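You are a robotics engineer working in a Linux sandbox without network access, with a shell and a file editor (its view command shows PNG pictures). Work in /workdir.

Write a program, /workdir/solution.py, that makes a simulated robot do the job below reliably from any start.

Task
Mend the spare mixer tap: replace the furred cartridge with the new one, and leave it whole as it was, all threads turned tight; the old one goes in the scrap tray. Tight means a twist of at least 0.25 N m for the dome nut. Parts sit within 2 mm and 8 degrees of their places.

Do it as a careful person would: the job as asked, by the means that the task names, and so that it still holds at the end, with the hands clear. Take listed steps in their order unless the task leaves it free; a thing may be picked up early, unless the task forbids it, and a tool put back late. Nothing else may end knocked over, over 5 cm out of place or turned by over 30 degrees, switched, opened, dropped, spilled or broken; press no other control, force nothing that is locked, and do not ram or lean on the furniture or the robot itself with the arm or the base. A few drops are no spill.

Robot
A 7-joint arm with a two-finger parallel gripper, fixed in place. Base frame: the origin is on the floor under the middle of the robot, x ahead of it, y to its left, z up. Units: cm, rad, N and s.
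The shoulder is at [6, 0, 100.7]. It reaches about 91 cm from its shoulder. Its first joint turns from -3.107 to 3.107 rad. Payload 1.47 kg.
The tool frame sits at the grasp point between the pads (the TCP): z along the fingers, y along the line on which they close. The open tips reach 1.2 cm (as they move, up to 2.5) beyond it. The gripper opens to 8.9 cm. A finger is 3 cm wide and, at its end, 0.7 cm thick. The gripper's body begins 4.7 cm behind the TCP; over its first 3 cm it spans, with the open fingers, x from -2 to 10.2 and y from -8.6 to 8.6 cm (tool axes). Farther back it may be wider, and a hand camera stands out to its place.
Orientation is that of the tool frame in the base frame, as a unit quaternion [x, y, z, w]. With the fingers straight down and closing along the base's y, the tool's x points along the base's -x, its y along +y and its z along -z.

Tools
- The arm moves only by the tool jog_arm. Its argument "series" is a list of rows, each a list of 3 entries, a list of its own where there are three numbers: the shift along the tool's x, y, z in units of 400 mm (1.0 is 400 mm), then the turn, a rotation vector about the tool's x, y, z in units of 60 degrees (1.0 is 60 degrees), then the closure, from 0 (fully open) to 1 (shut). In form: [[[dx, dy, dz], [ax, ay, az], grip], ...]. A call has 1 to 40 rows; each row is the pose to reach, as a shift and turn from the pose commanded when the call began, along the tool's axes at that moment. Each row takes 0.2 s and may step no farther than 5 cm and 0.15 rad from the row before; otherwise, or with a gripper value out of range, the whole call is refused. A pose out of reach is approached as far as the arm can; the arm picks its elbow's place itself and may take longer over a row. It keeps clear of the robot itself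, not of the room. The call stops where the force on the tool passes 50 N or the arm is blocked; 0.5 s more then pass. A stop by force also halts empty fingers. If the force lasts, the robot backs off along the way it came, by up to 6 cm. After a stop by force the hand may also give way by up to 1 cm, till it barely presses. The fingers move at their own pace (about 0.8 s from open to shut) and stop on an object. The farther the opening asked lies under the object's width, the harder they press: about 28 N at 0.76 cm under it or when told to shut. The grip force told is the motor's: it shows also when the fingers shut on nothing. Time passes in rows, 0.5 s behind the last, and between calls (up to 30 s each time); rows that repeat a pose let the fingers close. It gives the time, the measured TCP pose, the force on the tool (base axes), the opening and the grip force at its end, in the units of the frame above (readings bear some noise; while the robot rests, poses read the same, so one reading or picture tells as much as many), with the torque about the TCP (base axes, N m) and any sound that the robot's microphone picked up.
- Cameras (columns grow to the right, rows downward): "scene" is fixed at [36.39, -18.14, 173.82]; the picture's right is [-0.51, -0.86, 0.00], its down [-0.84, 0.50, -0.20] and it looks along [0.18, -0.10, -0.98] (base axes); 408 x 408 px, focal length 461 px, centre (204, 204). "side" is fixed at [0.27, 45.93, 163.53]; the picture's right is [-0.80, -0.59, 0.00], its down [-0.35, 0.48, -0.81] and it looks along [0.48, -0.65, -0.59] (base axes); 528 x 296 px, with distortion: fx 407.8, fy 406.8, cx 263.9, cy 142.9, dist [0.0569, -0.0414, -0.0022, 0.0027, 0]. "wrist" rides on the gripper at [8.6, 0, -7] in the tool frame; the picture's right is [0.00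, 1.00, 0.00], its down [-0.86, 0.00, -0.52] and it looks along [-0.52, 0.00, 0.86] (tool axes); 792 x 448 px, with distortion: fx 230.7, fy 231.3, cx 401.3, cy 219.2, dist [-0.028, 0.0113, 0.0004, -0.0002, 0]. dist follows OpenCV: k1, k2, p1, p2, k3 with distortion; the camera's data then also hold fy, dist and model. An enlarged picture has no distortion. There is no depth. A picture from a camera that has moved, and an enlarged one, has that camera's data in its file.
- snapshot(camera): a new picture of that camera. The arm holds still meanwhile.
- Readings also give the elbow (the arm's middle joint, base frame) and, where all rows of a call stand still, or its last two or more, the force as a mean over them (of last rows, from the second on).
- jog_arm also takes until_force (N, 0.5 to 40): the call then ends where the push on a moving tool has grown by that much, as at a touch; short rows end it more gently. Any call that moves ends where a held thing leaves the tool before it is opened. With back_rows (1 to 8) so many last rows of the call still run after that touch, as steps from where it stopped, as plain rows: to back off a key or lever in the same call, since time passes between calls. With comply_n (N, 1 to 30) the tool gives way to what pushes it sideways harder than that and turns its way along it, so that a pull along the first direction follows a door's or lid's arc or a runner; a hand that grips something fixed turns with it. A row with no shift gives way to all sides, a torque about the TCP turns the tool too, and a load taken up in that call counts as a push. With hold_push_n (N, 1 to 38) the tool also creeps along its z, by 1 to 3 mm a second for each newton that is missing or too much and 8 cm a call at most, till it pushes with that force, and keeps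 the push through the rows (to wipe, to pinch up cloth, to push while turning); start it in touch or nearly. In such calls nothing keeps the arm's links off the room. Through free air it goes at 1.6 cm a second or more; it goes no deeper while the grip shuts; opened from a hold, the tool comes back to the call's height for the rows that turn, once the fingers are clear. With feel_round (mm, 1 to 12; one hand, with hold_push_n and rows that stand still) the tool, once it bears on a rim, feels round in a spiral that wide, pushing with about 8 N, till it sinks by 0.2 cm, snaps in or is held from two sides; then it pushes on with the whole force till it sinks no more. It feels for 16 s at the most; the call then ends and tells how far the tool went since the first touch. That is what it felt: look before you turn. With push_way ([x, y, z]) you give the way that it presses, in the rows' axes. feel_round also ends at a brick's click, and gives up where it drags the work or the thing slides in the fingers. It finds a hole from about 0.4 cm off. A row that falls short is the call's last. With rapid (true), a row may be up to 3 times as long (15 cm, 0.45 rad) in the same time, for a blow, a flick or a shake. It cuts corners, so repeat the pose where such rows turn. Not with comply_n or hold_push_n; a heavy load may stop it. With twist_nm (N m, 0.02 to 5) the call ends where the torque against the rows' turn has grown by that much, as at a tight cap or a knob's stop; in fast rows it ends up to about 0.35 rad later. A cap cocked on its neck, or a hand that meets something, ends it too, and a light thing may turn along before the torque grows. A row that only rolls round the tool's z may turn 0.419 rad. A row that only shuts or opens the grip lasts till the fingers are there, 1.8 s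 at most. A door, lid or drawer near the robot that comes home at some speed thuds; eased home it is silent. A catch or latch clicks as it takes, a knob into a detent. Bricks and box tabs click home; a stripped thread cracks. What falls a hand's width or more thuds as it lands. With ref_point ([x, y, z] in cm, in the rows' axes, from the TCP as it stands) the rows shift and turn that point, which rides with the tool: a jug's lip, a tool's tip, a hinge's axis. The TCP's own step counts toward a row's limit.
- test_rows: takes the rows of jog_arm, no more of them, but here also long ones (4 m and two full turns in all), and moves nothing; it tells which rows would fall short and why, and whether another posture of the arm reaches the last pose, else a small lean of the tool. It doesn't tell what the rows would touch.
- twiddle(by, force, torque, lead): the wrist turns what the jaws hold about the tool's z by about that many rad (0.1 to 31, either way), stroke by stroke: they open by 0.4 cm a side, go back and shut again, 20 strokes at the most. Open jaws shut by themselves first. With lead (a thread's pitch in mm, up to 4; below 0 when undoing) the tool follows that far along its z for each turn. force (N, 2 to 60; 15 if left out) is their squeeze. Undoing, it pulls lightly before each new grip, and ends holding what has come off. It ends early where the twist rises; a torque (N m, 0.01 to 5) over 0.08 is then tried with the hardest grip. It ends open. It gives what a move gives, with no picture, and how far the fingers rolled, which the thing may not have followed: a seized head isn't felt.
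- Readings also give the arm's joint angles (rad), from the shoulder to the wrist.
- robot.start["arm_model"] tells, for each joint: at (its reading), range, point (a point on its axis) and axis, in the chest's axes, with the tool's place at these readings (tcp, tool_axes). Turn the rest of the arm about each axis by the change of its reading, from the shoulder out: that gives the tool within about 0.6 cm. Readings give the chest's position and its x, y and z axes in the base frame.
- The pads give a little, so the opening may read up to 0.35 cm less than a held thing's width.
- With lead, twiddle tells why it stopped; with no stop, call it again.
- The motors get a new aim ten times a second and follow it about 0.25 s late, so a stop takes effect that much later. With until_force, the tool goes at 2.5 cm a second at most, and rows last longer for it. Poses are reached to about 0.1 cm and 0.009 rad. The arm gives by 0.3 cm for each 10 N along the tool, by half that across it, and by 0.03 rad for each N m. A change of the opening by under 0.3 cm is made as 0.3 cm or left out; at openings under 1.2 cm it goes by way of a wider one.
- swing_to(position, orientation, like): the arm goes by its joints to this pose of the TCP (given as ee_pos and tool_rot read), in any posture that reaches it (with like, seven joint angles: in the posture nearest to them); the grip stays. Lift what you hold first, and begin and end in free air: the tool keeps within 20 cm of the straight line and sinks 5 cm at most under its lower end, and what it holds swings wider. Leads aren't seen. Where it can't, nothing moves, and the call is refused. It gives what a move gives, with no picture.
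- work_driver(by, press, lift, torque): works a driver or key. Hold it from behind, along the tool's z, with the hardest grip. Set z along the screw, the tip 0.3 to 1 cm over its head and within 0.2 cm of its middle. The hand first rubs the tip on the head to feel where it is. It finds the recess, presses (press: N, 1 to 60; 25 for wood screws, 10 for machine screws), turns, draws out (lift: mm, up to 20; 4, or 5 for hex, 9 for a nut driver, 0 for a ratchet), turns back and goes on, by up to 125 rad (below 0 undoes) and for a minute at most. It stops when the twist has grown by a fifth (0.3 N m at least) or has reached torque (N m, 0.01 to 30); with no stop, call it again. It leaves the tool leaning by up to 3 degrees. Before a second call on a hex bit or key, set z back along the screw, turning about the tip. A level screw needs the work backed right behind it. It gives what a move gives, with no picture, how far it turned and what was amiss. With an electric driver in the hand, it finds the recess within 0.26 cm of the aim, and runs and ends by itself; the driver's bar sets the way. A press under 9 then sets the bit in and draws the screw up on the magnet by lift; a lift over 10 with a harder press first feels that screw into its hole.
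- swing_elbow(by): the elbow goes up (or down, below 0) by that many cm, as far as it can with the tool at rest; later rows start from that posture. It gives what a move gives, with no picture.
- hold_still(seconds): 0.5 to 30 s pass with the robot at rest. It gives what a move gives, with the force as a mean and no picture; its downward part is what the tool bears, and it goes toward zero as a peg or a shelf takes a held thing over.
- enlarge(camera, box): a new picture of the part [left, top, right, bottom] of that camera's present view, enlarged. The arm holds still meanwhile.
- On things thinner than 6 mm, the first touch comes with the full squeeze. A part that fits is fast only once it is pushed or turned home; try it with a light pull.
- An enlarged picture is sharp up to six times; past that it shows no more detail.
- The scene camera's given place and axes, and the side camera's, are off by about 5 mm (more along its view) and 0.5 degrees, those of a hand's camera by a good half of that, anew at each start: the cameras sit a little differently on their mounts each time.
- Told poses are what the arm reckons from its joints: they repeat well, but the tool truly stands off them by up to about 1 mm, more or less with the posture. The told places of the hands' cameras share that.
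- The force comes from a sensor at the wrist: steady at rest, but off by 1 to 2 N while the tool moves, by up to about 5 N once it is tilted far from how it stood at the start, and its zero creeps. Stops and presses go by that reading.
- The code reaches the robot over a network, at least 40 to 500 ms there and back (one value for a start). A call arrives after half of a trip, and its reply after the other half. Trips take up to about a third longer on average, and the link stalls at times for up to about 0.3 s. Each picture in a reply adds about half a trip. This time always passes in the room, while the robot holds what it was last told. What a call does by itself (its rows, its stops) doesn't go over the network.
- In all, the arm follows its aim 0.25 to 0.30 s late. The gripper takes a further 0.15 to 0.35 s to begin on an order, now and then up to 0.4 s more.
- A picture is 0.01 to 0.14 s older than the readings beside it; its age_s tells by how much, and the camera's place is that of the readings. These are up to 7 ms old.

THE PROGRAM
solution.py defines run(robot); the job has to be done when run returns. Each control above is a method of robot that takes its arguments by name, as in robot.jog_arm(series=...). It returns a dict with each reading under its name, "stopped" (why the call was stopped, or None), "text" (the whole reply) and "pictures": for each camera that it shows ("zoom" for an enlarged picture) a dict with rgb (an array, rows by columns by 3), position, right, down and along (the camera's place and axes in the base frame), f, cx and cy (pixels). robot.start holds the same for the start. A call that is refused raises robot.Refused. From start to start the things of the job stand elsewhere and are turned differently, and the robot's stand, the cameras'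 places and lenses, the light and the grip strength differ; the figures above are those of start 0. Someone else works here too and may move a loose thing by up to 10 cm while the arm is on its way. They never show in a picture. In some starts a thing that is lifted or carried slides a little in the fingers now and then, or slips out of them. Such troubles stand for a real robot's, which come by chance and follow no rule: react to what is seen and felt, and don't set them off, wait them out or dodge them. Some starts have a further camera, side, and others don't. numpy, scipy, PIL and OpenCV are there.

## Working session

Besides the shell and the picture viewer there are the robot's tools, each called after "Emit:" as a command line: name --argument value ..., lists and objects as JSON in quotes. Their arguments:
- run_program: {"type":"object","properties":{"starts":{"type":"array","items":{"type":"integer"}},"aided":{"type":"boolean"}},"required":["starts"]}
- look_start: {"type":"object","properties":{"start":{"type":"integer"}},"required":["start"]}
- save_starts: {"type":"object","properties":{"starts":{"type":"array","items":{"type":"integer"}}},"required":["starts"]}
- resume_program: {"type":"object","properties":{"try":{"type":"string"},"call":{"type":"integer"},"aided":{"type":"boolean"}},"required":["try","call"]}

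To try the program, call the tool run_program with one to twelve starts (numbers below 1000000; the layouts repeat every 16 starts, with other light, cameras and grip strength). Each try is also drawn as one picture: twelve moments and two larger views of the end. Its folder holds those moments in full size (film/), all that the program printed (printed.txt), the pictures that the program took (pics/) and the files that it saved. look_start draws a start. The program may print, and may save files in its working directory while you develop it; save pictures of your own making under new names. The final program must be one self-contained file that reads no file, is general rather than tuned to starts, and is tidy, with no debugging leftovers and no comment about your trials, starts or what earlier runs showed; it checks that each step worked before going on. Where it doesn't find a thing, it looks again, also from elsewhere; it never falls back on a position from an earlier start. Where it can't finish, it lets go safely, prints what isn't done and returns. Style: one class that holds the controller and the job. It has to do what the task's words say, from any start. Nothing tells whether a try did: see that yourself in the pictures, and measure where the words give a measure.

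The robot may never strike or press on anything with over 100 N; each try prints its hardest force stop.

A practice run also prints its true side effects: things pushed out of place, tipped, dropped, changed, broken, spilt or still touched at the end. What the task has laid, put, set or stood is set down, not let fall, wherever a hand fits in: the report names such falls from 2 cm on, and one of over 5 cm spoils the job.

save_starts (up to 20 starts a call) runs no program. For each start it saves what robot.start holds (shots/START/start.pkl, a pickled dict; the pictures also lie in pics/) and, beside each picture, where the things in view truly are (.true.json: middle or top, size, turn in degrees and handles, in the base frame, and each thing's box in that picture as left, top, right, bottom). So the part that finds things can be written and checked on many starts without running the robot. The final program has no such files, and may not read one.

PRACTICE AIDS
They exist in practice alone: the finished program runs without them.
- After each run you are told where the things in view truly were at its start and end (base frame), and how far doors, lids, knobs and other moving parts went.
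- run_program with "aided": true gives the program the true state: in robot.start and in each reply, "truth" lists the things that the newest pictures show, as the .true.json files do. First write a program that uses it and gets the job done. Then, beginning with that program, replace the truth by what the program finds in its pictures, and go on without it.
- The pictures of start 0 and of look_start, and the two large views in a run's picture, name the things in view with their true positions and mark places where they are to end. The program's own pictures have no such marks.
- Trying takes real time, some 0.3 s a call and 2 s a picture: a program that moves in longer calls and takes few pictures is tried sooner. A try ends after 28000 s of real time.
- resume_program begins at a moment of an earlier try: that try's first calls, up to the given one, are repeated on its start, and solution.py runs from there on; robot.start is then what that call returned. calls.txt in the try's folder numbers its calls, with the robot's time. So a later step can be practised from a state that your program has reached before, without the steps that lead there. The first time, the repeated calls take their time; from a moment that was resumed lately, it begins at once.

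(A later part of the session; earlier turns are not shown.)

```bash
cd /workdir && ls && wc -l src/* && cat build.sh && cat src/a_shapes.py
```

```text
base.py
build.sh
col.py
dump.py
e1.py
e2.py
e3.py
e4.py
eng.py
geo.py
geo2.py
geo3.py
geo4.py
geo5.py
geo6.py
models.py
mont.py
pics
rect.py
runs
shots
solution.py
src
start0
t1.py
  242 src/a_shapes.py
  225 src/b_vision.py
  575 src/c_job.py
   58 src/z_dev.py
 1100 total
cd /workdir; cat src/a_shapes.py src/b_vision.py src/c_job.py ${1:+src/z_dev.py} $2 > solution.py; python3 -c "import solution"
"""Replace the cartridge of a mixer tap.

The lever is pulled off, the dome nut unscrewed and the furred cartridge put in
the scrap tray; then the new cartridge, the nut and the lever go on in turn.
Parts are located by fitting their edges in the wrist camera's pictures, and
every step is checked by sight or by touch. Units: cm, rad, N and N m.
"""

import itertools

import cv2
import numpy as np
from scipy.optimize import least_squares
from scipy.spatial import ConvexHull
from scipy.spatial.transform import Rotation

PI = np.pi
UP = np.array([0.0, 0.0, 1.0])
SIDES = (-1, 1)


# Poses, as 4 x 4 matrices

def pose(point=(0, 0, 0), turn=(0, 0, 0)):
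    matrix = np.eye(4)
    matrix[:3, :3] = cv2.Rodrigues(np.array(turn, float))[0]
    matrix[:3, 3] = point
    return matrix


def apply(matrix, points):
    return np.asarray(points, float) @ matrix[:3, :3].T + matrix[:3, 3]


def inverse(matrix):
    return np.linalg.inv(matrix)


def turn_of(matrix):
    return Rotation.from_matrix(matrix[:3, :3]).as_rotvec()


def yaw_of(matrix):
    """Turn about the vertical; for the hand, the way that its camera faces."""
    return np.arctan2(-matrix[0, 1], matrix[1, 1])


def tilt_of(place):
    return np.arccos(np.clip(place[2, 2], -1, 1))


def spun(matrix, angle, shift=(0, 0, 0)):
    """The pose turned about the vertical through its origin, and shifted."""
    result = pose(turn=angle * UP) @ matrix
    result[:3, 3] = matrix[:3, 3] + shift
    return result


def raised(matrix, height):
    return spun(matrix, 0, height * UP)


def pointing_down(point, heading):
    return pose(point, heading * UP) @ pose(turn=(0, PI, 0))


def grid(*axes):
    return np.array(list(itertools.product(*axes)), float)


def span(half, step):
    return np.arange(-round(half / step), round(half / step) + 1) * step


# Solids

def lathe(*profile):
    """Solid of revolution about z; its (r, z) outline runs counter-clockwise."""
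    return {"profile": np.array(profile, float)}


def block(corners):
    """Convex solid with these corners."""
    corners = np.array(corners, float)
    faces = np.unique(ConvexHull(corners).equations.round(6), axis=0)
    on = np.abs(corners @ faces[:, :3].T + faces[:, 3]) < 1e-4
    bent = faces[:, :3] @ faces[:, :3].T < 0.98
    edges = [(corners[i], corners[j]) for i, j in itertools.combinations(range(len(corners)), 2)
             if bent[np.ix_(on[i] & on[j], on[i] & on[j])].any()]
    return {"faces": faces, "edges": np.array(edges)}


def box(xs, ys, zs):
    return block(grid(xs, ys, zs))


def post(radius, low, high):
    return block([(radius * np.cos(a), radius * np.sin(a), z) for a in np.arange(12) * PI / 6 for z in (low, high)])


def lifted(solids, height):
    """The solids moved along z."""
    moves = {"profile": lambda v: v + (0, height), "edges": lambda v: v + height * UP,
             "faces": lambda v: v - np.outer(v[:, 2], (0, 0, 0, height)),
             "circles": lambda v: v + (0, 0, height, 0)}
    return [{key: moves[key](value) for key, value in solid.items()} for solid in solids]


def along_edges(edges, gap):
    """Evenly spread points on straight edges, and the edges' directions there."""
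    points, ways = [np.zeros((0, 3))], [np.zeros((0, 3))]
    for a, b in edges:
        length = np.linalg.norm(b - a)
        count = max(1, int(length / gap))
        points.append(a + (np.arange(count)[:, None] + 0.5) / count * (b - a))
        ways.append(np.tile((b - a) / length, (count, 1)))
    return np.vstack(points), np.vstack(ways)


def outline(solids, eye, gap):
    """Points and directions of all edges of the solids, with their contours as seen from eye."""
    edges, circles = [], []
    for solid in solids:
        edges += list(solid.get("edges", []))
        circles += list(solid.get("circles", []))
        profile = solid.get("profile", np.zeros((0, 2)))
        for (r0, z0), (r1, z1) in zip(profile, np.roll(profile, -1, 0)):
            if r0 > 0:
                circles.append((0, 0, z0, r0))
            if r0 > 0 and z1 > z0:
                cosine = (r0 + (r1 - r0) / (z1 - z0) * (eye[2] - z0)) / max(np.hypot(*eye[:2]), 1e-6)
                for side in SIDES if abs(cosine) < 1 else ():
                    angle = np.arctan2(eye[1], eye[0]) + side * np.arccos(cosine)
                    out = np.array([np.cos(angle), np.sin(angle), 0])
                    edges.append((r0 * out + z0 * UP, r1 * out + z1 * UP))
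    pieces = [along_edges(edges, gap)]
    for *centre, radius in circles:
        angles = np.linspace(0, 2 * PI, max(8, int(2 * PI * radius / gap)), endpoint=False)
        out = np.stack([np.cos(angles), np.sin(angles), 0 * angles], 1)
        pieces.append((centre + radius * out, np.cross(UP, out)))
    return np.vstack([p for p, _ in pieces]), np.vstack([w for _, w in pieces])


def hidden(solids, points, eye):
    """Which points the solids hide from eye."""
    rays = eye - points
    lengths = np.linalg.norm(rays, axis=1, keepdims=True)
    rays = rays / lengths
    result = np.zeros(len(points), bool)
    for solid in solids:
        if "faces" in solid:
            normals, offsets = solid["faces"][:, :3], solid["faces"][:, 3]
            rate = rays @ normals.T
            rate[np.abs(rate) < 1e-9] = 1e-9
            cross = -(points @ normals.T + offsets + 0.012) / rate
            result |= np.where(rate < 0, cross, 0).max(1).clip(0) < np.where(rate > 0, cross, lengths).min(1)
        elif "profile" in solid:
            way = points[:, None] + rays[:, None] * np.geomspace(0.04, 12, 40)[:, None]
            r, z = np.hypot(way[..., 0], way[..., 1]) + 0.015, way[..., 2]
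            within = np.zeros(r.shape, bool)
            for (r0, z0), (r1, z1) in zip(solid["profile"], np.roll(solid["profile"], -1, 0)):
                if z0 != z1:
                    within ^= ((z0 > z) != (z1 > z)) & (r < r0 + (r1 - r0) * (z - z0) / (z1 - z0))
            result |= within.any(1)
    return result


def clearance(points, obstacles):
    """Least distance from the points to obstacles, given as (convex solids, pose)."""
    least = np.inf
    for solids, place in obstacles:
        local = apply(inverse(place), points)
        for solid in solids:
            least = min(least, (local @ solid["faces"][:, :3].T + solid["faces"][:, 3]).max(1).min())
    return least


def skin(solids, gap=0.8):
    return along_edges(np.vstack([solid["edges"] for solid in solids]), gap)[0]


def tip_reach(opening):
    """How far the finger tips stand beyond the TCP at this opening."""
    return np.sqrt(5.5 ** 2 - (opening / 2 - 0.9) ** 2) - 3.0


def hand_solids(opening):
    """Fingers, knuckles, body and camera, in the tool frame."""
    half, tip = opening / 2, tip_reach(opening)
    fingers = [((0, 0), (0.8, 0), (1.6, 2.5), (1.6, 5.5), (0, 5.5)), ((0, 4), (2.6, 4), (4.2, 7), (4.2, 10), (0, 10))]
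    return [block([(x, side * (half + out), tip - back) for x in (-1.55, 1.55) for out, back in section])
            for section in fingers for side in SIDES] + [
        box((-2.4, 2.4), (-5.5, 5.5), (-8, -4.7)), box((-3.8, 3.8), (-5.5, 5.5), (-14, -8)),
        box((-6, -3), (-2.5, 2.5), (-13, -7.3)), box((-5, 5), (-5, 5), (-30, -14)),
        box((3.5, 11), (-2.5, 2.5), (-13, -4.7))]


# The things of the job. Each frame sits at the middle of the foot, with z up. The
# spout and the lever's handle point along x, the cartridge's lug and its slot along -y.

LUG = block([(side * half, y, z) for side in SIDES for y in (-1.72, -2.06)
             for half, z in ((0.16, 2.0), (0.28, 2.2), (0.28, 2.8))])
STEM = block([(i * half, j * half, z) for i in SIDES for j in SIDES
              for half, z in ((0.45, 4.8), (0.45, 6.6), (0.33, 6.8))])
CARTRIDGE = [lathe((0, 0), (1.6, 0), (1.75, 0.15), (1.75, 4), (1.25, 4), (1.25, 4.8), (0, 4.8)), STEM, LUG]
NUT = [lathe((2.3, 0), (2.8, 0), (2.8, 2.3), (2.66, 3.1), (2.1, 3.5), (1.34, 3.5), (1.34, 2.63), (2.3, 2.63))]
HANDLE = block([(x, side * 0.8, z) for side in SIDES for x, z in ((1.5, 1.2), (1.5, 2.45), (9.6, 3), (9.6, 3.6))])
HUB_TOP = 2.7
DOTS = np.array([(0, -0.39, 2.75), (0, 0.39, 2.75)])
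LEVER = [lathe((0, 0), (2.2, 0), (2.2, 2.28), (1.91, HUB_TOP), (0, HUB_TOP)), HANDLE,
         {"circles": np.c_[DOTS, (0.3, 0.3)]}]
BOARD = box((-6.5, 6.5), (-5.5, 5.5), (0, 1.5))
SPOUT = [block(grid((2.5,), (-1.1, 1.1), (4.4, 6.8)).tolist() + grid((15.5,), (-1.1, 1.1), (9.7, 12)).tolist()),
         box((15, 20.3), (-1.3, 1.3), (5.8, 12))]
COLLAR_TOP = 11.75
BODY = [BOARD, post(3.0, 0, 10.3), post(2.2, 0, COLLAR_TOP)] + SPOUT
TRAY = [box((-6, 6), (-4.8, 4.8), (0, 2.5))]
TRAY_FLOOR = 0.4
CARD_LEAN = pose(turn=(-PI / 6, 0, 0))
CARD = [block(np.vstack([apply(CARD_LEAN, grid((-21.3, 21.3), (0,), (0, 30.6))), grid((-21.3, 21.3), (18,), (0,))]))]
CARD_PRINT = [{"edges": apply(CARD_LEAN, [((-20.2, 0, z), (20.2, 0, z)) for z in (0.2, 14.2, 27.5, 30.6)]
                              + [((x, 0, 0.8), (x, 0, 27.5)) for x in (-21.2, -6.7, 6.7, 21.2)])}]

# For each part: its edges, its bulk, its width where it is held, the TCP's height over
# its foot when it is held, and its foot's height over the table when it is in the tap.
CARTRIDGE_DATA = {"edges": CARTRIDGE, "bulk": [post(2.0, 0, 4.8), post(0.7, 0, 6.8)],
                  "width": 3.5, "grip": 5.5, "seat": 9.0}
PARTS = {
    "old cartridge": CARTRIDGE_DATA,
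    "new cartridge": CARTRIDGE_DATA,
    "nut": {"edges": NUT, "bulk": [post(2.9, 0, 3.5)], "width": 5.65, "grip": 2.7, "seat": 10.38},
    "lever": {"edges": LEVER, "bulk": [post(2.25, 0, HUB_TOP), HANDLE], "width": 4.4, "grip": 2.65, "seat": 14.1},
}
LEAD = 0.15 / (2 * PI)      # the nut's travel for each radian
THREAD = 0.45               # its whole travel
TIGHT = 0.38                # twist that the nut is turned to
TRAVEL_HEIGHT = 21.5        # of the TCP over the table, clear of the tap with anything in hand
FULL_OPENING = 8.9
GIVE = 0.03                 # of the arm along the tool, for each newton
ROLL_LIMITS = (0.5, 2 * PI - 0.5)   # of the hand's heading, counted from the way that the arm reaches
```

```bash
cd /workdir && cat src/b_vision.py
```

```text
# Pictures

def as_view(picture):
    """A picture with its camera, its tints against white, and a soft copy for finding edges."""
    camera = np.eye(4)
    camera[:3] = np.stack([picture["right"], picture["down"], picture["along"], picture["position"]], 1)
    rgb = picture["rgb"].astype(np.float32) + 6
    some = rgb[::4, ::4].reshape(-1, 3)
    low, high = np.percentile(some.sum(1), [70, 95])
    white = np.median(some[(some.sum(1) >= low) & (some.sum(1) <= high)], 0)
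    logs = np.log(cv2.GaussianBlur(rgb, (0, 0), 0.8) / white)
    return {"told": camera, "camera": camera, "covers": [], "fields": {},
            "focal": np.array([picture["f"], picture.get("fy", picture["f"])]),
            "centre": np.array([picture["cx"], picture["cy"]]) - 0.5,
            "dist": np.array(picture.get("dist", np.zeros(5)), float),
            "size": np.array(rgb.shape[1::-1]), "soft": cv2.GaussianBlur(16 * np.sqrt(rgb), (0, 0), 1.0),
            "red": logs[..., 0] - logs[..., 1], "blue": logs[..., 2] - logs[..., 1], "light": np.exp(logs[..., 1])}


def eye_of(view):
    return view["camera"][:3, 3]


def project(view, points, camera=None):
    """Pixels of points; far off the picture for what is behind the camera."""
    local = apply(inverse(view["camera"] if camera is None else camera), points)
    x, y = np.moveaxis(np.clip(local[..., :2] / np.maximum(local[..., 2:], 1e-3), -2.5, 2.5), -1, 0)
    k1, k2, p1, p2, k3 = view["dist"][:5]
    rr = x * x + y * y
    gain = 1 + rr * (k1 + rr * (k2 + rr * k3))
    bent = np.stack([x * gain + 2 * p1 * x * y + p2 * (rr + 2 * x * x),
                     y * gain + 2 * p2 * x * y + p1 * (rr + 2 * y * y)], -1)
    return np.where(local[..., 2:] > 0.5, bent * view["focal"] + view["centre"], -1e4)


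def on_level(view, pixels, z):
    """The points at height z that show at these pixels."""
    matrix = np.diag([*view["focal"], 1.0])
    matrix[:2, 2] = view["centre"]
    flat = cv2.undistortPoints(np.array(pixels, float).reshape(-1, 1, 2), matrix, view["dist"]).reshape(-1, 2)
    rays = np.c_[flat, np.ones(len(flat))] @ view["camera"][:3, :3].T
    return eye_of(view) + rays * ((z - eye_of(view)[2]) / np.minimum(rays[:, 2:], -1e-3))


def scale_at(view, point):
    """Pixels to the centimetre."""
    return view["focal"][0] / max(apply(inverse(view["camera"]), point)[2], 3.0)


def in_sight(view, points):
    pixels = project(view, points)
    seen = ((pixels > 3) & (pixels < view["size"] - 4)).all(-1)
    for solids, place in view["covers"]:
        seen &= ~hidden(solids, apply(inverse(place), points), apply(inverse(place), eye_of(view)))
    return seen


def sample(image, pixels):
    flat = pixels.reshape(len(pixels), -1, 2).astype(np.float32)
    values = cv2.remap(image, flat[..., 0], flat[..., 1], cv2.INTER_LINEAR, borderMode=cv2.BORDER_REPLICATE)
    return values.reshape(pixels.shape[:-1] + image.shape[2:])


def blobs(view, colour, least, bridge=1):
    """Pixels of the patches of a colour, largest first; gaps up to bridge pixels are spanned."""
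    red, blue = view["red"], view["blue"]
    mask = {"wood": (red > 0.09) & (red < 0.4) & (blue < -0.14) & (blue > -0.55) & (view["light"] > 0.22),
            "red": (red > 0.45) & (blue > -0.3),
            "blue": (blue - red > 0.42) & (red < -0.08) & (blue > 0.2)}[colour].astype(np.uint8)
    mask = cv2.morphologyEx(mask, cv2.MORPH_OPEN, np.ones((3, 3), np.uint8))
    labels = cv2.connectedComponents(cv2.dilate(mask, np.ones((bridge, bridge), np.uint8)))[1] * mask
    counts = np.bincount(labels.ravel())[1:]
    return [np.argwhere(labels == i + 1)[:, ::-1].astype(float) for i in np.argsort(-counts)[:12] if counts[i] >= least]


def rectangle(points):
    """Middle, long side, short side and direction of the smallest rectangle round level points."""
    middle, sides, degrees = cv2.minAreaRect(points[:, :2].astype(np.float32))
    return (np.array([*middle, points[0, 2]]), max(sides), min(sides),
            np.radians(degrees + (90 if sides[1] > sides[0] else 0)))


def find_board(view):
    """The middle of the wooden board, its distance judged by its size; or None."""
    eye = eye_of(view)
    for pixels in blobs(view, "wood", 150, bridge=9):
        middle, long, short, _ = rectangle(on_level(view, pixels, eye[2] - 50))
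        point = eye + (middle - eye) * 24.6 / (long + short)
        if long < 1.6 * short and 50 < point[2] < 100 and np.hypot(*point[:2]) < 100:
            return point
    return None


def find_dots(view, z):
    """Pixels of the lever's red and blue dots, which lie at about height z; or None."""
    def dots(colour):
        for pixels in blobs(view, colour, 6):
            _, long, short, _ = rectangle(on_level(view, pixels, z))
            if 0.3 < short and long < 0.9:
                yield pixels.mean(0)

    for pair in itertools.product(dots("red"), dots("blue")):
        if 0.55 < np.linalg.norm(np.subtract(*on_level(view, pair, z))) < 1.05:
            return np.array(pair)
    return None


def seen_edges(view, solids, place, gap):
    """The edge points of a model that are in sight, with their pixels and normals in the picture."""
    eye = apply(inverse(place), eye_of(view))
    points, ways = outline(solids, eye, gap)
    keep = ~hidden(solids, points, eye) & in_sight(view, apply(place, points))
    points, ahead = apply(place, points[keep]), apply(place, points[keep] + 0.01 * ways[keep])
    pixels = project(view, points)
    along = project(view, ahead) - pixels
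    return points, pixels, along[:, ::-1] * (-1, 1) / (np.linalg.norm(along, axis=1, keepdims=True) + 1e-9)


def edge_field(view, blur):
    """Strength and doubled direction of the picture's edges, spread over blur pixels."""
    blur = round(blur, 0)
    if blur not in view["fields"]:
        gx, gy = (cv2.Sobel(view["soft"], cv2.CV_32F, i, 1 - i, scale=1 / 8) for i in (1, 0))
        field = np.stack([(gx * gx - gy * gy).sum(-1), 2 * (gx * gy).sum(-1)], -1)
        field /= (gx * gx + gy * gy).sum(-1, keepdims=True) + 6
        field = cv2.GaussianBlur(field, (0, 0), blur + 0.3) * np.float32(np.hypot(blur / 2, 1))
        field[[0, -1]] = field[:, [0, -1]] = 0
        view["fields"][blur] = field
    return view["fields"][blur]


def agreement(views, solids, place, shifts=np.zeros((1, 3)), blur=0.0, gap=0.25):
    """How well the pictures' edges agree with the model's, for each shift of it: up to about 1."""
    total, count = np.zeros(len(shifts)), 0
    for view in views:
        points, _, normals = seen_edges(view, solids, place, gap)
        if len(points):
            field = edge_field(view, blur * scale_at(view, place[:3, 3]))
            doubled = np.c_[normals[:, 0] ** 2 - normals[:, 1] ** 2, 2 * normals[:, 0] * normals[:, 1]]
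            total += np.tanh((sample(field, project(view, points + shifts[:, None])) * doubled).sum(-1)).sum(1)
            count += len(points)
    return total / (count + 5)


def search(views, solids, places, shifts, blur, gap=0.25):
    """The (score, pose) of the best shift of each of the places, best first."""
    found = []
    for place in places:
        scores = agreement(views, solids, place, shifts, blur, gap)
        found.append((scores.max(), spun(place, 0, shifts[scores.argmax()])))
    return sorted(found, key=lambda entry: -entry[0])


def nearest_edges(view, pixels, normals, reach):
    """Offset in pixels and strength of the likeliest edge of the picture along each normal."""
    steps = np.arange(-int(reach) - 2, int(reach) + 3)
    across = np.array([-2.0, 0.0, 2.0])[:, None] * (normals[:, ::-1] * (-1, 1))[:, None, None]
    strip = sample(view["soft"], pixels[:, None, None] + steps[:, None, None] * normals[:, None, None] + across).mean(2)
    slope = np.linalg.norm(strip[:, 2:] - strip[:, :-2], axis=-1) / 2
    before, middle, after = slope[:, :-2], slope[:, 1:-1], slope[:, 2:]
    peaks = middle * ((middle >= before) & (middle > after))
    best = (np.sqrt(np.minimum(peaks, 12)) * np.exp(-(steps[2:-2] / reach) ** 2)).argmax(1)
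    a, b, c = (values[np.arange(len(best)), best] for values in (before, peaks, after))
    return steps[2:-2][best] + np.clip(0.5 * (a - c) / np.minimum(a - 2 * b + c, -1e-6), -0.5, 0.5), b


def fit(views, solids, place, slack, frame=None, reach=0.2, gap=0.12):
    """Refine the pose of a model on the pictures' edges.

    slack gives the expected errors of shift and turn in frame (the model's own if
    left out). Six more entries refine the cameras' common mounting too, in the views.
    """
    frame, slack = place if frame is None else frame, np.array(slack, float)
    start, cameras, change = place, [view["camera"] for view in views], np.zeros(len(slack))

    def placed(values):
        return frame @ pose(values[:3], values[3:6]) @ inverse(frame) @ start

    def mounted(camera, values):
        return camera @ pose(values[6:9], values[9:]) if len(values) > 6 else camera

    for share in (1, 0.7, 0.5, 0.35, 0.25, 0.2):
        slopes, offsets, spreads = [], [], []
        for view, camera in zip(views, cameras):
            points, pixels, normals = seen_edges(view, solids, place, gap)
            if len(points) < 5:
                continue
            window = max(2.5, share * reach * scale_at(view, points.mean(0)))
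            offset, strength = nearest_edges(view, pixels, normals, window)
            moved = [project(view, apply(placed(change + step) @ inverse(place), points), mounted(camera, change + step))
                     for step in np.diag(slack) * 0.01]
            clear = strength > 1.2
            slopes.append((((np.array(moved) - pixels) * normals).sum(-1).T * 100)[clear])
            offsets.append(offset[clear])
            spreads.append(np.full(clear.sum(), window / 3.5))
        if not slopes:
            break
        slope, offset, spread = np.vstack(slopes), np.concatenate(offsets), np.concatenate(spreads)
        step = np.zeros(len(slack))
        for _ in range(8):
            weight = 0.2 / (spread ** 2 + (slope @ step - offset) ** 2)
            step = np.linalg.solve(slope.T @ (slope * weight[:, None]) + np.eye(len(slack)),
                                   slope.T @ (weight * offset) - change / slack)
        change += step * slack
        place = placed(change)
        for view, camera in zip(views, cameras):
            view["camera"] = mounted(camera, change)
    return place


def fit_dots(sightings, place, mounting, free_height):
    """The lever's pose and the camera's mounting that best explain (view, pixels of the dots)."""
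    slack = np.array([9, 9, 9 if free_height else 1e-3, 9, 0.3, 0.3, 0.3, 0.006, 0.006, 0.006])

    def unpack(values):
        return spun(place, values[3], values[:3]), mounting @ pose(values[4:7], values[7:])

    def misses(values):
        lever, mount = unpack(values)
        return np.concatenate([(project(view, apply(lever, DOTS), view["told"] @ mount) - pixels).ravel()
                               / scale_at(view, lever[:3, 3]) / 0.02 for view, pixels in sightings] + [values / slack])

    return unpack(least_squares(misses, np.zeros(10), loss="soft_l1", x_scale=np.minimum(slack, 0.3)).x)
```

```bash
cd /workdir && cat src/c_job.py
```

```text
class TapRepair:
    """Moves the arm, keeps track of the parts and does the job. A step that fails raises RuntimeError."""

    def __init__(self, robot):
        self.robot = robot
        self.state = robot.start
        self.shoulder = np.add(robot.start["chest position"], robot.start["arm_model"]["point"][1])
        self.aim = self.tool()          # the pose that the arm was last told
        self.closure = 0.0
        self.sounds = ""
        self.lens = as_view(robot.start["pictures"]["wrist"])
        self.camera_in_tool = inverse(self.tool()) @ self.lens["told"]
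        self.mounting = np.eye(4)       # how the wrist camera truly sits against its told pose
        self.tap = self.card = self.tray = None
        self.bare = None                # map of the free table top round the tap
        self.places = {}                # last known pose of each part that is not in hand
        self.fitted = []                # the parts that sit in the tap, lowest first
        self.held = None
        self.in_hand = None             # the held part's pose in the tool frame

    # Moving

    def tool(self):
        return pose(self.state["ee_pos"], Rotation.from_quat(self.state["tool_rot"]).as_rotvec())

    def force(self):
        return np.array(self.state.get("mean force", self.state["ft_force"]))

    def bearing(self, point):
        return np.arctan2(point[1] - self.shoulder[1], point[0] - self.shoulder[0])

    def roll(self, tool):
        return (yaw_of(tool) - self.bearing(tool[:3, 3])) % (2 * PI)

    def hand_at(self, point, roll):
        return pointing_down(point, self.bearing(point) + roll)

    def can_take(self, tool):
        """Whether the arm takes this pose with room to spare in its joints."""
        reach = np.hypot(*(tool[:2, 3] - 20 * tool[:2, 2] - self.shoulder[:2]))
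        return ROLL_LIMITS[0] - 1e-3 < self.roll(tool) < ROLL_LIMITS[1] + 1e-3 and 22 < reach < 78

    def rows(self, poses):
        steps = [inverse(self.aim) @ each for each in poses]
        return [[(step[:3, 3] / 40).tolist(), (turn_of(step) * 3 / PI).tolist(), self.closure] for step in steps]

    def send(self, poses, **options):
        """One call of jog_arm; tells whether it was stopped."""
        self.state = self.robot.jog_arm(series=self.rows(poses), **options)
        self.sounds += str(self.state.get("heard", ""))
        stopped = bool(self.state["stopped"])
        self.aim = self.tool() if stopped or "hold_push_n" in options else poses[-1]
        if self.held and self.state["grip_width"] < PARTS[self.held]["width"] - 0.6:
            raise RuntimeError(f"the {self.held} slipped from the fingers")
        if stopped and not options:
            raise RuntimeError(f"the arm was stopped: {self.state['stopped']}")
        return stopped

    def path(self, target, step, swing):
        """Poses on the straight way to target, rolling the way round that the last joint allows."""
        roll = self.roll(self.aim)
        roll += 2 * PI * round((PI - self.state["joint angles"][6] - roll) / (2 * PI))
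        turn = self.roll(target) - roll + self.bearing(target[:3, 3]) - self.bearing(self.aim[:3, 3])
        lean = turn_of(inverse(spun(self.aim, turn)) @ target)
        shift = target[:3, 3] - self.aim[:3, 3]
        if np.hypot(*shift[:2]) > 0.3 or np.linalg.norm(lean) > 0.02 or target[2, 2] > -0.9998:
            swing = min(swing, 0.14)
        count = int(max(np.linalg.norm(shift) / step, (abs(turn) + np.linalg.norm(lean)) / swing)) + 1
        return [spun(self.aim, turn * t, shift * t) @ pose(turn=lean * t) for t in np.arange(1, count + 1) / count]

    def go(self, target, step=2.5, swing=0.32, rest=0, **options):
        """Move to target in steps of that size, then stay for rest rows; tells whether it was stopped."""
        poses = self.path(target, step, swing) + [target] * rest
        if any(self.send(poses[i:i + 40], **options) for i in range(0, len(poses), 40)):
            return True
        miss = inverse(self.tool()) @ target
        if np.linalg.norm(miss[:3, 3]) > 2.0 or np.linalg.norm(turn_of(miss)) > 0.1:
            self.aim = self.tool()
            raise RuntimeError("the arm fell short of a pose")
        return False

    def settle(self, target):
        """Move to target in free air and take out what the arm misses it by."""
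        for _ in range(3):
            self.go(target, step=1.5, rest=1)
            miss = inverse(self.tool()) @ target
            self.aim = self.tool()
            if np.linalg.norm(miss[:3, 3]) < 0.04 and np.linalg.norm(turn_of(miss)) < 0.005:
                break

    def travel(self, target):
        """Rise to where nothing is in the way, and go to over target."""
        height = self.tap[2, 3] + TRAVEL_HEIGHT - (1.7 if self.held else 0)
        if self.aim[2, 3] < height - 0.3:
            self.go(raised(self.aim, height - self.aim[2, 3]))
        self.go(raised(target, max(height - target[2, 3], 0)), rest=1)

    def grip(self, opening):
        self.closure = float(np.clip(1 - opening / FULL_OPENING, 0, 1))
        self.send([self.aim] * 2)

    def close_on(self, name):
        """Shut the fingers on a part that lies between them."""
        self.grip(0)
        if abs(self.state["grip_width"] - PARTS[name]["width"]) > 0.4:
            self.grip(PARTS[name]["width"] + 2)
            raise RuntimeError(f"the fingers missed the {name}")
        self.held, self.in_hand = name, inverse(self.tool()) @ self.places[name]

    def release(self, extra=1.8):
        name, self.held = self.held, None
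        self.places[name] = self.tool() @ self.in_hand
        self.grip(PARTS[name]["width"] + extra)

    def touch_lever(self, force):
        """Come down on the lever's hub with shut fingers; gives the height of the lever's foot."""
        lever = self.places["lever"]
        top = self.hand_at(lever[:3, 3] + (HUB_TOP + tip_reach(0)) * UP, self.roll(self.aim))
        self.settle(raised(top, 1.6))
        if not self.go(raised(top, -1.6), step=0.12, until_force=force):
            raise RuntimeError("the lever is not where it was seen")
        return self.tool()[2, 3] - tip_reach(0) - HUB_TOP

    # Knowing the room

    def seat(self, name):
        return raised(self.tap, PARTS[name]["seat"])

    def obstacles(self, but=None):
        things = [(BODY, self.tap), (CARD, self.card), (TRAY, self.tray)]
        things += [(PARTS[name]["bulk"], place) for name, place in self.places.items() if name not in (but, self.held)]
        return [thing for thing in things if thing[1] is not None]

    def room(self, tool, opening, but=None):
        """The hand's least distance from the things about, at tool and on the way down to it."""
        points = apply(tool, skin(hand_solids(opening)))
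        return clearance(np.vstack([points + height * UP for height in (0, 2, 5)]), self.obstacles(but))

    def look(self, point=None, half=4.0, of=None):
        """A wrist picture, or an enlarged one that takes in half centimetres round point."""
        if point is None:
            picture = self.robot.snapshot(camera="wrist")["pictures"]["wrist"]
        else:
            self.lens["camera"] = self.tool() @ self.camera_in_tool @ self.mounting
            size = self.lens["size"]
            radius = np.minimum(max(half * scale_at(self.lens, point), 37) * size / size[1], size / 2)
            middle = np.clip(project(self.lens, point), radius, size - radius)
            corners = np.r_[middle - radius, middle + radius].round().astype(int).tolist()
            picture = self.robot.enlarge(camera="wrist", box=corners)["pictures"]["zoom"]
        view = as_view(picture)
        view["camera"] = view["told"] @ self.mounting
        view["covers"] = [(hand_solids(self.state["grip_width"]) [:5], self.tool())]
        if self.held and self.held != of:
            view["covers"].append((PARTS[self.held]["bulk"], self.tool() @ self.in_hand))
        if of and self.tap is not None and of != self.held and of not in self.fitted:
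            view["covers"] += self.obstacles(but=of)
        return view

    def find_tap(self):
        """Find the tap's board, in the first pictures or by looking about, and go over it."""
        pictures = self.robot.start["pictures"]
        guesses = [find_board(as_view(pictures[name])) for name in ("scene", "wrist", "side") if name in pictures]
        height = max(self.aim[2, 3], self.shoulder[2] + 8)
        guesses += [self.shoulder + (50 * np.cos(a), 50 * np.sin(a), 0) for a in (0, -0.8, 0.8, -1.6, 1.6)]
        self.go(raised(self.aim, height - self.aim[2, 3]))
        for guess in (guess for guess in guesses if guess is not None):
            out = guess[:2] - self.shoulder[:2]
            over = self.shoulder[:2] + out * np.clip(np.linalg.norm(out) - 6, 35, 58) / np.linalg.norm(out)
            self.go(self.hand_at((*over, height), PI / 4 if self.roll(self.aim) < PI else 7 * PI / 4), step=3.5, rest=1)
            board = find_board(self.look())
            if board is not None:
                self.state = self.robot.swing_elbow(by=20)
                self.aim = self.tool()
                return board - 1.5 * UP
        raise RuntimeError("the tap was not found")

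    def survey(self):
        """Measure the tap, the camera's mounting and what stands about."""
        hub = self.find_tap() + (PARTS["lever"]["seat"] + HUB_TOP) * UP
        rolls = np.array([1, 3, 5, 7]) * PI / 4
        rolls = rolls if self.roll(self.aim) < PI else rolls[::-1]
        wide, sightings = [], []

        def sight(half):
            view = self.look(hub, half)
            dots = find_dots(view, hub[2])
            if dots is not None:
                sightings.append((view, dots))

        for roll in rolls:
            self.go(self.hand_at(hub + 13 * UP, roll), rest=2)
            wide.append(self.look())
            sight(6.0)
        if len(sightings) < 2:
            raise RuntimeError("the lever was not seen on the tap")
        red, blue = on_level(*sightings[0], hub[2])
        lever = pose(hub - HUB_TOP * UP, np.arctan2(*(blue - red)[1::-1]) * UP - PI / 2 * UP)
        self.places["lever"] = lever = fit_dots(sightings, lever, self.mounting, free_height=True)[0]
        self.grip(0)
        lever[2, 3] = self.touch_lever(3)
        hub = lever[:3, 3] + HUB_TOP * UP
        self.go(raised(self.aim, 2))
        self.grip(FULL_OPENING)
        for roll in rolls[::-1]:
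            self.go(self.hand_at(hub + 3.5 * UP, roll), rest=2)
            sight(4.5)
        lever, self.mounting = fit_dots(sightings, lever, self.mounting, free_height=False)
        views = wide + [view for view, _ in sightings]
        for view in views:
            view["camera"] = view["told"] @ self.mounting
        whole = [BOARD] + lifted(NUT, PARTS["nut"]["seat"]) + lifted(LEVER, PARTS["lever"]["seat"])
        slack = [0.1, 0.1, 1e-3, 1e-4, 1e-4, 0.05] + [0.1] * 3 + [0.004] * 3
        self.tap = fit(views, whole, raised(lever, -PARTS["lever"]["seat"]), slack, gap=0.2)
        self.mounting = inverse(views[0]["told"]) @ views[0]["camera"]
        self.note("tap", agreement(views, whole, self.tap), self.tap, self.mounting)
        self.fitted = ["old cartridge", "nut", "lever"]
        self.places = {name: self.seat(name) for name in self.fitted}
        for view in wide:
            view["covers"] += self.obstacles()
        self.find_card(wide)
        self.map_table(wide)
        for view in wide:
            self.notice(view)

    def note(self, *what):
        pass

    def find_card(self, views):
        """The instruction card, which leans back behind the tap."""
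        behind = self.tap @ pose((0, 18, 0))
        shifts = grid(span(22, 1), span(16, 1), (0,)) @ self.tap[:3, :3].T
        score, card = search(views, CARD_PRINT, [spun(behind, a) for a in span(0.75, 0.05)], shifts, 0.5, gap=2.0)[0]
        self.note("card", score, card)
        if score > 0.15:
            self.card = fit(views, CARD_PRINT, card, [1, 1, 1e-3, 1e-4, 1e-4, 0.05], reach=1.0, gap=1.0)
            self.note("card", agreement(views, CARD_PRINT, self.card, gap=1.0), self.card)

    def map_table(self, views):
        """Mark the centimetre squares round the tap where bare table top shows."""
        points = apply(self.tap, grid(span(40, 1), span(40, 1), (0,)))
        bare = np.zeros(len(points), bool)
        for view in views:
            red, blue, light = (sample(view[key], project(view, points)) for key in ("red", "blue", "light"))
            bare |= in_sight(view, points) & (np.hypot(red, blue) < 0.16) & (light > 0.55)
        self.bare = bare.reshape(81, 81)
        self.note("bare", self.bare)

    def notice(self, view):
        """Take note of where a picture shows the tray and the new cartridge; gives the names of those seen."""
        seen, table = [], self.tap[2, 3]
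        for pixels in blobs(view, "red", 300, bridge=5):
            middle, long, short, direction = rectangle(on_level(view, pixels, table + 2.2))
            if abs(long - 12) < 1.2 and abs(short - 9.6) < 1.2:
                self.tray = pose(middle - 2.2 * UP, direction * UP)
                seen.append("tray")
                break
        for pixels in blobs(view, "blue", 20, bridge=3) if "new cartridge" not in self.fitted + [self.held] else ():
            point = on_level(view, pixels.mean(0), table + 2.4)[0]
            on_card = self.card is not None and hidden(CARD, apply(inverse(self.card), [point]),
                                                       apply(inverse(self.card), eye_of(view)))[0]
            area = len(pixels) / scale_at(view, point) ** 2
            if not on_card and 2.5 < area < 25 and np.linalg.norm(point - self.tap[:3, 3]) < 50:
                self.places["new cartridge"] = pose(point - 2.4 * UP)
                seen.append("new cartridge")
                break
        self.note("notice", seen, self.tray, self.places.get("new cartridge"))
        return seen

    def look_for(self, what, near):
        """Look from over near, then from round the tap, till the tray or the new cartridge shows."""
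        spots = [] if near is None else [near[:3, 3]]
        spots += list(apply(self.tap, [(0, -8, 0), (-18, -8, 0), (18, -8, 0)]))
        for point in spots:
            for roll in sorted((PI / 2, 3 * PI / 2), key=lambda roll: abs(roll - self.roll(self.aim))):
                self.travel(self.hand_at(point, roll))
                if what in self.notice(self.look()):
                    return
        raise RuntimeError(f"the {what} was not found")

    def measure(self, name, within):
        """Fit a part that stands upright within some centimetres of its known place; tells whether it is there."""
        solids, place = PARTS[name]["edges"], self.places[name]
        view = self.look(place[:3, 3] + 2.8 * UP, 3.8 + within, of=name)
        shifts = grid(span(within, 0.1), span(within, 0.1), (0,))
        place = search([view], solids, [spun(place, a) for a in span(0.08, 0.08)], shifts, 0.06)[0][1]
        place = fit([view], solids, place, [0.2, 0.2, 0.05, 1e-3, 1e-3, 0.1])
        score = agreement([view], solids, place)[0]
        self.note("measure", name, score, place, view)
        if score > 0.25:
            self.places[name] = place
        return score > 0.25

    def check_hold(self):
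        """See how the held part sits in the fingers."""
        solids, tool = PARTS[self.held]["edges"], self.tool()
        place = tool @ self.in_hand
        view = self.look(place[:3, 3] + (3.4 if "cartridge" in self.held else 1.8) * UP, 4.2, of=self.held)
        pads = tool @ pose((0, 0, 1.6))
        places = [pads @ pose(turn=(0, a, 0)) @ inverse(pads) @ place for a in span(0.3, 0.06)]
        shifts = grid(span(0.8, 0.08), span(0.08, 0.08), span(1.0, 0.08)) @ tool[:3, :3].T
        fits = [fit([view], solids, guess, [0.2, 0.05, 0.2, 0.01, 0.08, 0.05], frame=pads)
                for guess in (place, search([view], solids, places, shifts, 0.05)[0][1])]
        scores = [agreement([view], solids, each)[0] for each in fits]
        place = fits[int(scores[1] > scores[0] + 0.02)]
        self.note("hold", self.held, scores, place, view, inverse(self.in_hand) @ inverse(tool) @ place)
        if max(scores) < 0.2:
            raise RuntimeError(f"the {self.held} does not sit well in the fingers")
        self.in_hand = inverse(tool) @ place

    def study_cartridge(self):
        """Find the new cartridge's exact place, and the side that its lug is on."""
        name = "new cartridge"
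        self.look_for(name, self.places.get(name))
        place, views = self.places[name], []
        self.grip(5.5)
        height = next((h for h in (11, 14.5, 18) if min(
            self.room(self.hand_at(place[:3, 3] + h * UP, roll), 5.5, name) for roll in np.arange(12) * PI / 6) > 1.5),
            TRAVEL_HEIGHT)
        rolls = np.array([1, 3, 5, 7]) * PI / 4
        rolls = rolls if self.roll(self.aim) < PI else rolls[::-1]
        self.travel(self.hand_at(place[:3, 3], rolls[0]))
        for roll in rolls:
            self.go(self.hand_at(place[:3, 3] + height * UP, roll), rest=2)
            views.append(self.look(place[:3, 3] + 3.4 * UP, 5.0, of=name))
            if len(views) == 1:
                place = search(views, CARTRIDGE[:1], [place], grid(span(2, 0.1), span(2, 0.1), (0,)), 0.08)[0][1]
            place = fit(views, CARTRIDGE[:1], place, [0.2, 0.2, 0.02, 1e-3, 1e-3, 1e-3])
            turns = [spun(place, a) for a in np.arange(24) * PI / 48]
            place = search(views, [STEM], turns, np.zeros((1, 3)), 0.02, gap=0.06)[0][1]
            place = fit(views, CARTRIDGE[:2], place, [0.1, 0.1, 0.02, 1e-3, 1e-3, 0.1], reach=0.1)
            score = agreement(views, CARTRIDGE[:2], place)[0]
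            if score < 0.25:
                raise RuntimeError("the new cartridge does not stand where it was seen")
            beside = [dict(view, covers=view["covers"] + [(CARTRIDGE[:1], place)]) for view in views]
            lugs = search(beside, [LUG], [spun(place, k * PI / 2) for k in range(4)], np.zeros((1, 3)), 0.02, gap=0.04)
            self.note("study", score, [round(s, 2) for s, _ in lugs], lugs[0][1], views[-1])
            if len(views) > 1 and lugs[0][0] > 0.2 and lugs[0][0] > lugs[1][0] + 0.15:
                self.places[name] = fit(views, CARTRIDGE, lugs[0][1], [0.1, 0.1, 0.02, 1e-3, 1e-3, 0.05], reach=0.1)
                return
        raise RuntimeError("the new cartridge's lug was not seen")

    # Handling parts

    def choose_hold(self, name):
        """The pose of the hand in the part's frame that serves best where the part now is, and at the tap."""
        part, place = PARTS[name], self.places[name]
        opening, options = part["width"] + 1.8, []
        for heading in (PI, 0) if name == "lever" else np.arange(24) * PI / 12:
            hold = pointing_down(part["grip"] * UP, heading)
            tool = place @ hold
            keyed = name in ("lever", "new cartridge")
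            if self.can_take(tool) and (not keyed or self.can_take(self.seat(name) @ hold)):
                liking = {"lever": -np.cos(heading), "new cartridge": np.sin(heading)}.get(
                    name, -abs(self.roll(tool) - self.roll(self.aim)) / PI)
                room = 2.0 if name in self.fitted else self.room(tool, opening, name)
                options.append((min(room, 2.0) + 0.3 * liking, room, hold))
        if not options or max(room for _, room, _ in options) < 0.1:
            raise RuntimeError(f"there is no room for the hand at the {name}")
        self.note("choose", name, max(options, key=lambda option: option[0])[:2])
        return max(options, key=lambda option: option[0])[2]

    def take(self, name, hold):
        """Grip a part where it stands or sits, after a last look at a loose one."""
        self.travel(self.places[name] @ hold)
        self.grip(PARTS[name]["width"] + 1.8)
        over = 5.0 if "cartridge" in name else 4.2
        if name not in self.fitted:
            self.go(raised(self.places[name] @ hold, over), rest=2)
            if not self.measure(name, 1.2):
                raise RuntimeError(f"the {name} is not where it was")
        tool = pointing_down((self.places[name] @ hold)[:3, 3], yaw_of(self.places[name] @ hold))
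        self.settle(raised(tool, over))
        if self.go(tool, step=0.45, until_force=5):
            raise RuntimeError(f"the fingers struck something at the {name}")
        self.settle(tool)
        self.close_on(name)

    def parking_places(self, name):
        """Free places on the table for the held part, the best first."""
        part, options = PARTS[name], []
        body = skin(part["bulk"], 1.0)
        margin = cv2.distanceTransform(self.bare.astype(np.uint8), cv2.DIST_L2, 5)
        for x, y, turn in grid(span(26, 2), span(20, 2), span(PI, PI / 2)[1:] if name == "lever" else (0,)):
            spot = pose((x, y, 0), turn * UP)
            cells = np.clip(apply(spot, body)[:, :2].round().astype(int) + 40, 0, 80)
            free = margin[cells[:, 0], cells[:, 1]].min()
            if free > 1.5:
                options.append((np.hypot(x, y) + 2 * abs(turn) - 1.5 * min(free, 4), self.tap @ spot))
        for _, place in sorted(options, key=lambda option: option[0]):
            turns = (0,) if name == "lever" else [
                self.bearing(place[:3, 3]) + roll - yaw_of(place @ inverse(self.in_hand))
                for roll in sorted(np.arange(1, 8) * PI / 4, key=lambda roll: abs(roll - self.roll(self.aim)))]
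            apart = clearance(apply(place, body), self.obstacles())
            cartridge = self.places.get("new cartridge") if "new cartridge" not in self.fitted + [name] else None
            if apart < 2.5 or (cartridge is not None and clearance(apply(place, body), [([post(6.5, -1, 9)], cartridge)]) < 0):
                continue
            for turn in turns:
                tool = spun(place, turn) @ inverse(self.in_hand)
                if self.can_take(tool) and self.room(tool, part["width"] + 1.8) > 2.0:
                    yield spun(place, turn)
                    break

    def set_down(self, place):
        """Lower the held part till it stands at place, and let go; tells whether it got there."""
        self.travel(place @ inverse(self.in_hand))
        self.go(raised(place @ inverse(self.in_hand), 2.5), rest=1)
        self.check_hold()
        tool = place @ inverse(self.in_hand)
        touched = self.go(raised(tool, -0.8), step=0.25, until_force=3)
        self.note("set_down", touched, self.tool()[2, 3] - tool[2, 3])
        if not touched or self.tool()[2, 3] > tool[2, 3] + 0.6:
            return False
        name = self.held
        self.release()
        self.places[name] = spun(pose((*self.places[name][:2, 3], place[2, 3])), yaw_of(self.places[name]))
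        self.go(raised(self.aim, 5.0), rest=1)
        return True

    def park(self):
        """Set the held part down on the table."""
        name = self.held
        self.travel(self.aim)
        self.notice(self.look())
        tried = []
        for place in self.parking_places(name):
            if all(np.linalg.norm(place[:3, 3] - other) > 7 for other in tried) and len(tried) < 3:
                self.note("park", inverse(self.tap) @ place)
                if self.set_down(place):
                    return
                tried.append(place[:3, 3])
        raise RuntimeError(f"there is no place for the {name}")

    def offer(self, place, over):
        """Bring the held part to over place, true to it; gives the hand's pose for the part at place."""
        self.travel(place @ inverse(self.in_hand))
        for _ in range(3):
            tool = place @ inverse(self.in_hand)
            self.settle(raised(tool, over))
            self.check_hold()
            miss = inverse(tool) @ place @ inverse(self.in_hand)
            if np.linalg.norm(miss[:3, 3]) < 0.3 and np.linalg.norm(turn_of(miss)) < 0.05:
                break
        tool = place @ inverse(self.in_hand)
        self.settle(raised(tool, over - 0.5))
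        return tool

    def slide_home(self, tool, force=6.0):
        """Lower the hand to tool, yielding sideways to what guides the part; gives the height that is left."""
        zero, left = self.force(), np.inf
        for _ in range(6):
            self.go(raised(tool, -0.1), step=0.25, until_force=force)
            before, left = left, self.tool()[2, 3] - tool[2, 3]
            self.note("slide", left, self.force() - zero)
            if left < 0.1 or left > before - 0.04:
                break
            self.go(raised(self.aim, -force * GIVE), rest=2)
            side = (self.force() - zero) * (1, 1, 0)
            self.note("bear", self.tool()[2, 3] - tool[2, 3], self.force() - zero)
            tool = spun(tool, 0, self.aim[:3, 3] * (1, 1, 0) - tool[:3, 3] * (1, 1, 0) + side * GIVE / 2)
        return self.tool()[2, 3] - tool[2, 3]

    # The steps of the job

    def remove_lever(self):
        self.take("lever", self.choose_hold("lever"))
        self.go(raised(self.aim, 3.0), step=0.15)
        self.check_hold()
        self.fitted.remove("lever")
        self.park()

    def remove_nut(self):
        nut = self.places["nut"]
        start = self.hand_at(nut[:3, 3] + PARTS["nut"]["grip"] * UP, ROLL_LIMITS[0])
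        self.take("nut", inverse(nut) @ start)
        stroke = ROLL_LIMITS[1] - ROLL_LIMITS[0]
        for _ in range(8):
            self.go(spun(raised(start, 0.05), stroke, LEAD * stroke * UP), swing=0.25)
            if not self.go(raised(self.aim, 1.2), step=0.2, until_force=6):
                self.go(raised(self.aim, 4.5))
                self.check_hold()
                self.fitted.remove("nut")
                self.park()
                return
            self.release(1.4)
            self.places["nut"] = raised(self.seat("nut"), min(self.places["nut"][2, 3] - self.seat("nut")[2, 3], THREAD))
            start[2, 3] = self.places["nut"][2, 3] + PARTS["nut"]["grip"]
            self.settle(start)
            self.close_on("nut")
        raise RuntimeError("the nut does not come off")

    def scrap_cartridge(self):
        name = "old cartridge"
        self.look_for("tray", self.tray)
        self.take(name, pointing_down(PARTS[name]["grip"] * UP, PI))
        self.go(raised(self.aim, 3.6), step=0.3)
        self.check_hold()
        self.fitted.remove(name)
        self.look_for("tray", self.tray)
        place = pose(self.tray[:3, 3] + TRAY_FLOOR * UP, yaw_of(self.tool() @ self.in_hand) * UP)
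        if not self.set_down(place):
            raise RuntimeError("the old cartridge found no footing in the tray")
        self.measure(name, 0.8)

    def fit_cartridge(self):
        name = "new cartridge"
        self.study_cartridge()
        self.take(name, self.choose_hold(name))
        tool = self.offer(self.seat(name), 4.2)
        if self.slide_home(tool) > 0.15:
            raise RuntimeError("the new cartridge does not go home")
        self.release(1.4)
        self.fitted.append(name)
        self.go(raised(self.aim, 4.0), rest=1)
        self.measure(name, 0.3)

    def fit_nut(self):
        self.take("nut", self.choose_hold("nut"))
        seat = self.seat("nut")
        start = self.hand_at(seat[:3, 3], ROLL_LIMITS[1])
        place = spun(seat, yaw_of(start) - yaw_of(seat @ inverse(self.in_hand)), THREAD * UP)
        tool = self.offer(place, 6.3)
        if self.slide_home(tool) > 0.2:
            raise RuntimeError("the nut does not sit on its thread")
        self.fitted.append("nut")
        zero = self.state["ft_torque"][2]
        for _ in range(8):
            angle = self.roll(self.aim) - ROLL_LIMITS[0]
            stopped = self.go(spun(self.aim, -angle, -(LEAD * angle + 0.04) * UP), swing=0.2, twist_nm=0.18)
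            for _ in range(25 if stopped else 0):
                self.go(spun(self.aim, -0.02), rest=1)
                if self.state["ft_torque"][2] - zero > TIGHT:
                    self.release(1.4)
                    self.go(raised(self.aim, 6.0), rest=1)
                    self.measure("nut", 0.2)
                    return
            self.release(1.4)
            foot = np.clip(self.places["nut"][2, 3] - seat[2, 3], 0, THREAD)
            self.settle(raised(start, foot + PARTS["nut"]["grip"]))
            self.places["nut"] = raised(seat, foot)
            self.close_on("nut")
        raise RuntimeError("the nut does not come tight")

    def fit_lever(self):
        self.take("lever", self.choose_hold("lever"))
        seat = self.seat("lever")
        tool = self.offer(seat, 2.9)
        if self.slide_home(tool) > 0.5:
            raise RuntimeError("the lever does not go on the stem")
        self.release()
        self.fitted.append("lever")
        self.places["lever"] = seat
        self.go(raised(self.aim, 4.5))
        self.grip(0)
        self.sounds = ""
        self.note("touch", self.touch_lever(3) - seat[2, 3])
        zero = self.force()[2]
        for _ in range(14):
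            self.go(raised(self.aim, -0.12), rest=1)
            if "click" in self.sounds or self.force()[2] - zero > 43:
                break
        self.note("touch", self.touch_lever(3) - seat[2, 3], self.sounds)
        self.travel(self.aim)

    def run(self):
        self.survey()
        self.remove_lever()
        self.remove_nut()
        self.scrap_cartridge()
        self.fit_cartridge()
        self.fit_nut()
        self.fit_lever()


def run(robot):
    TapRepair(robot).run()
```

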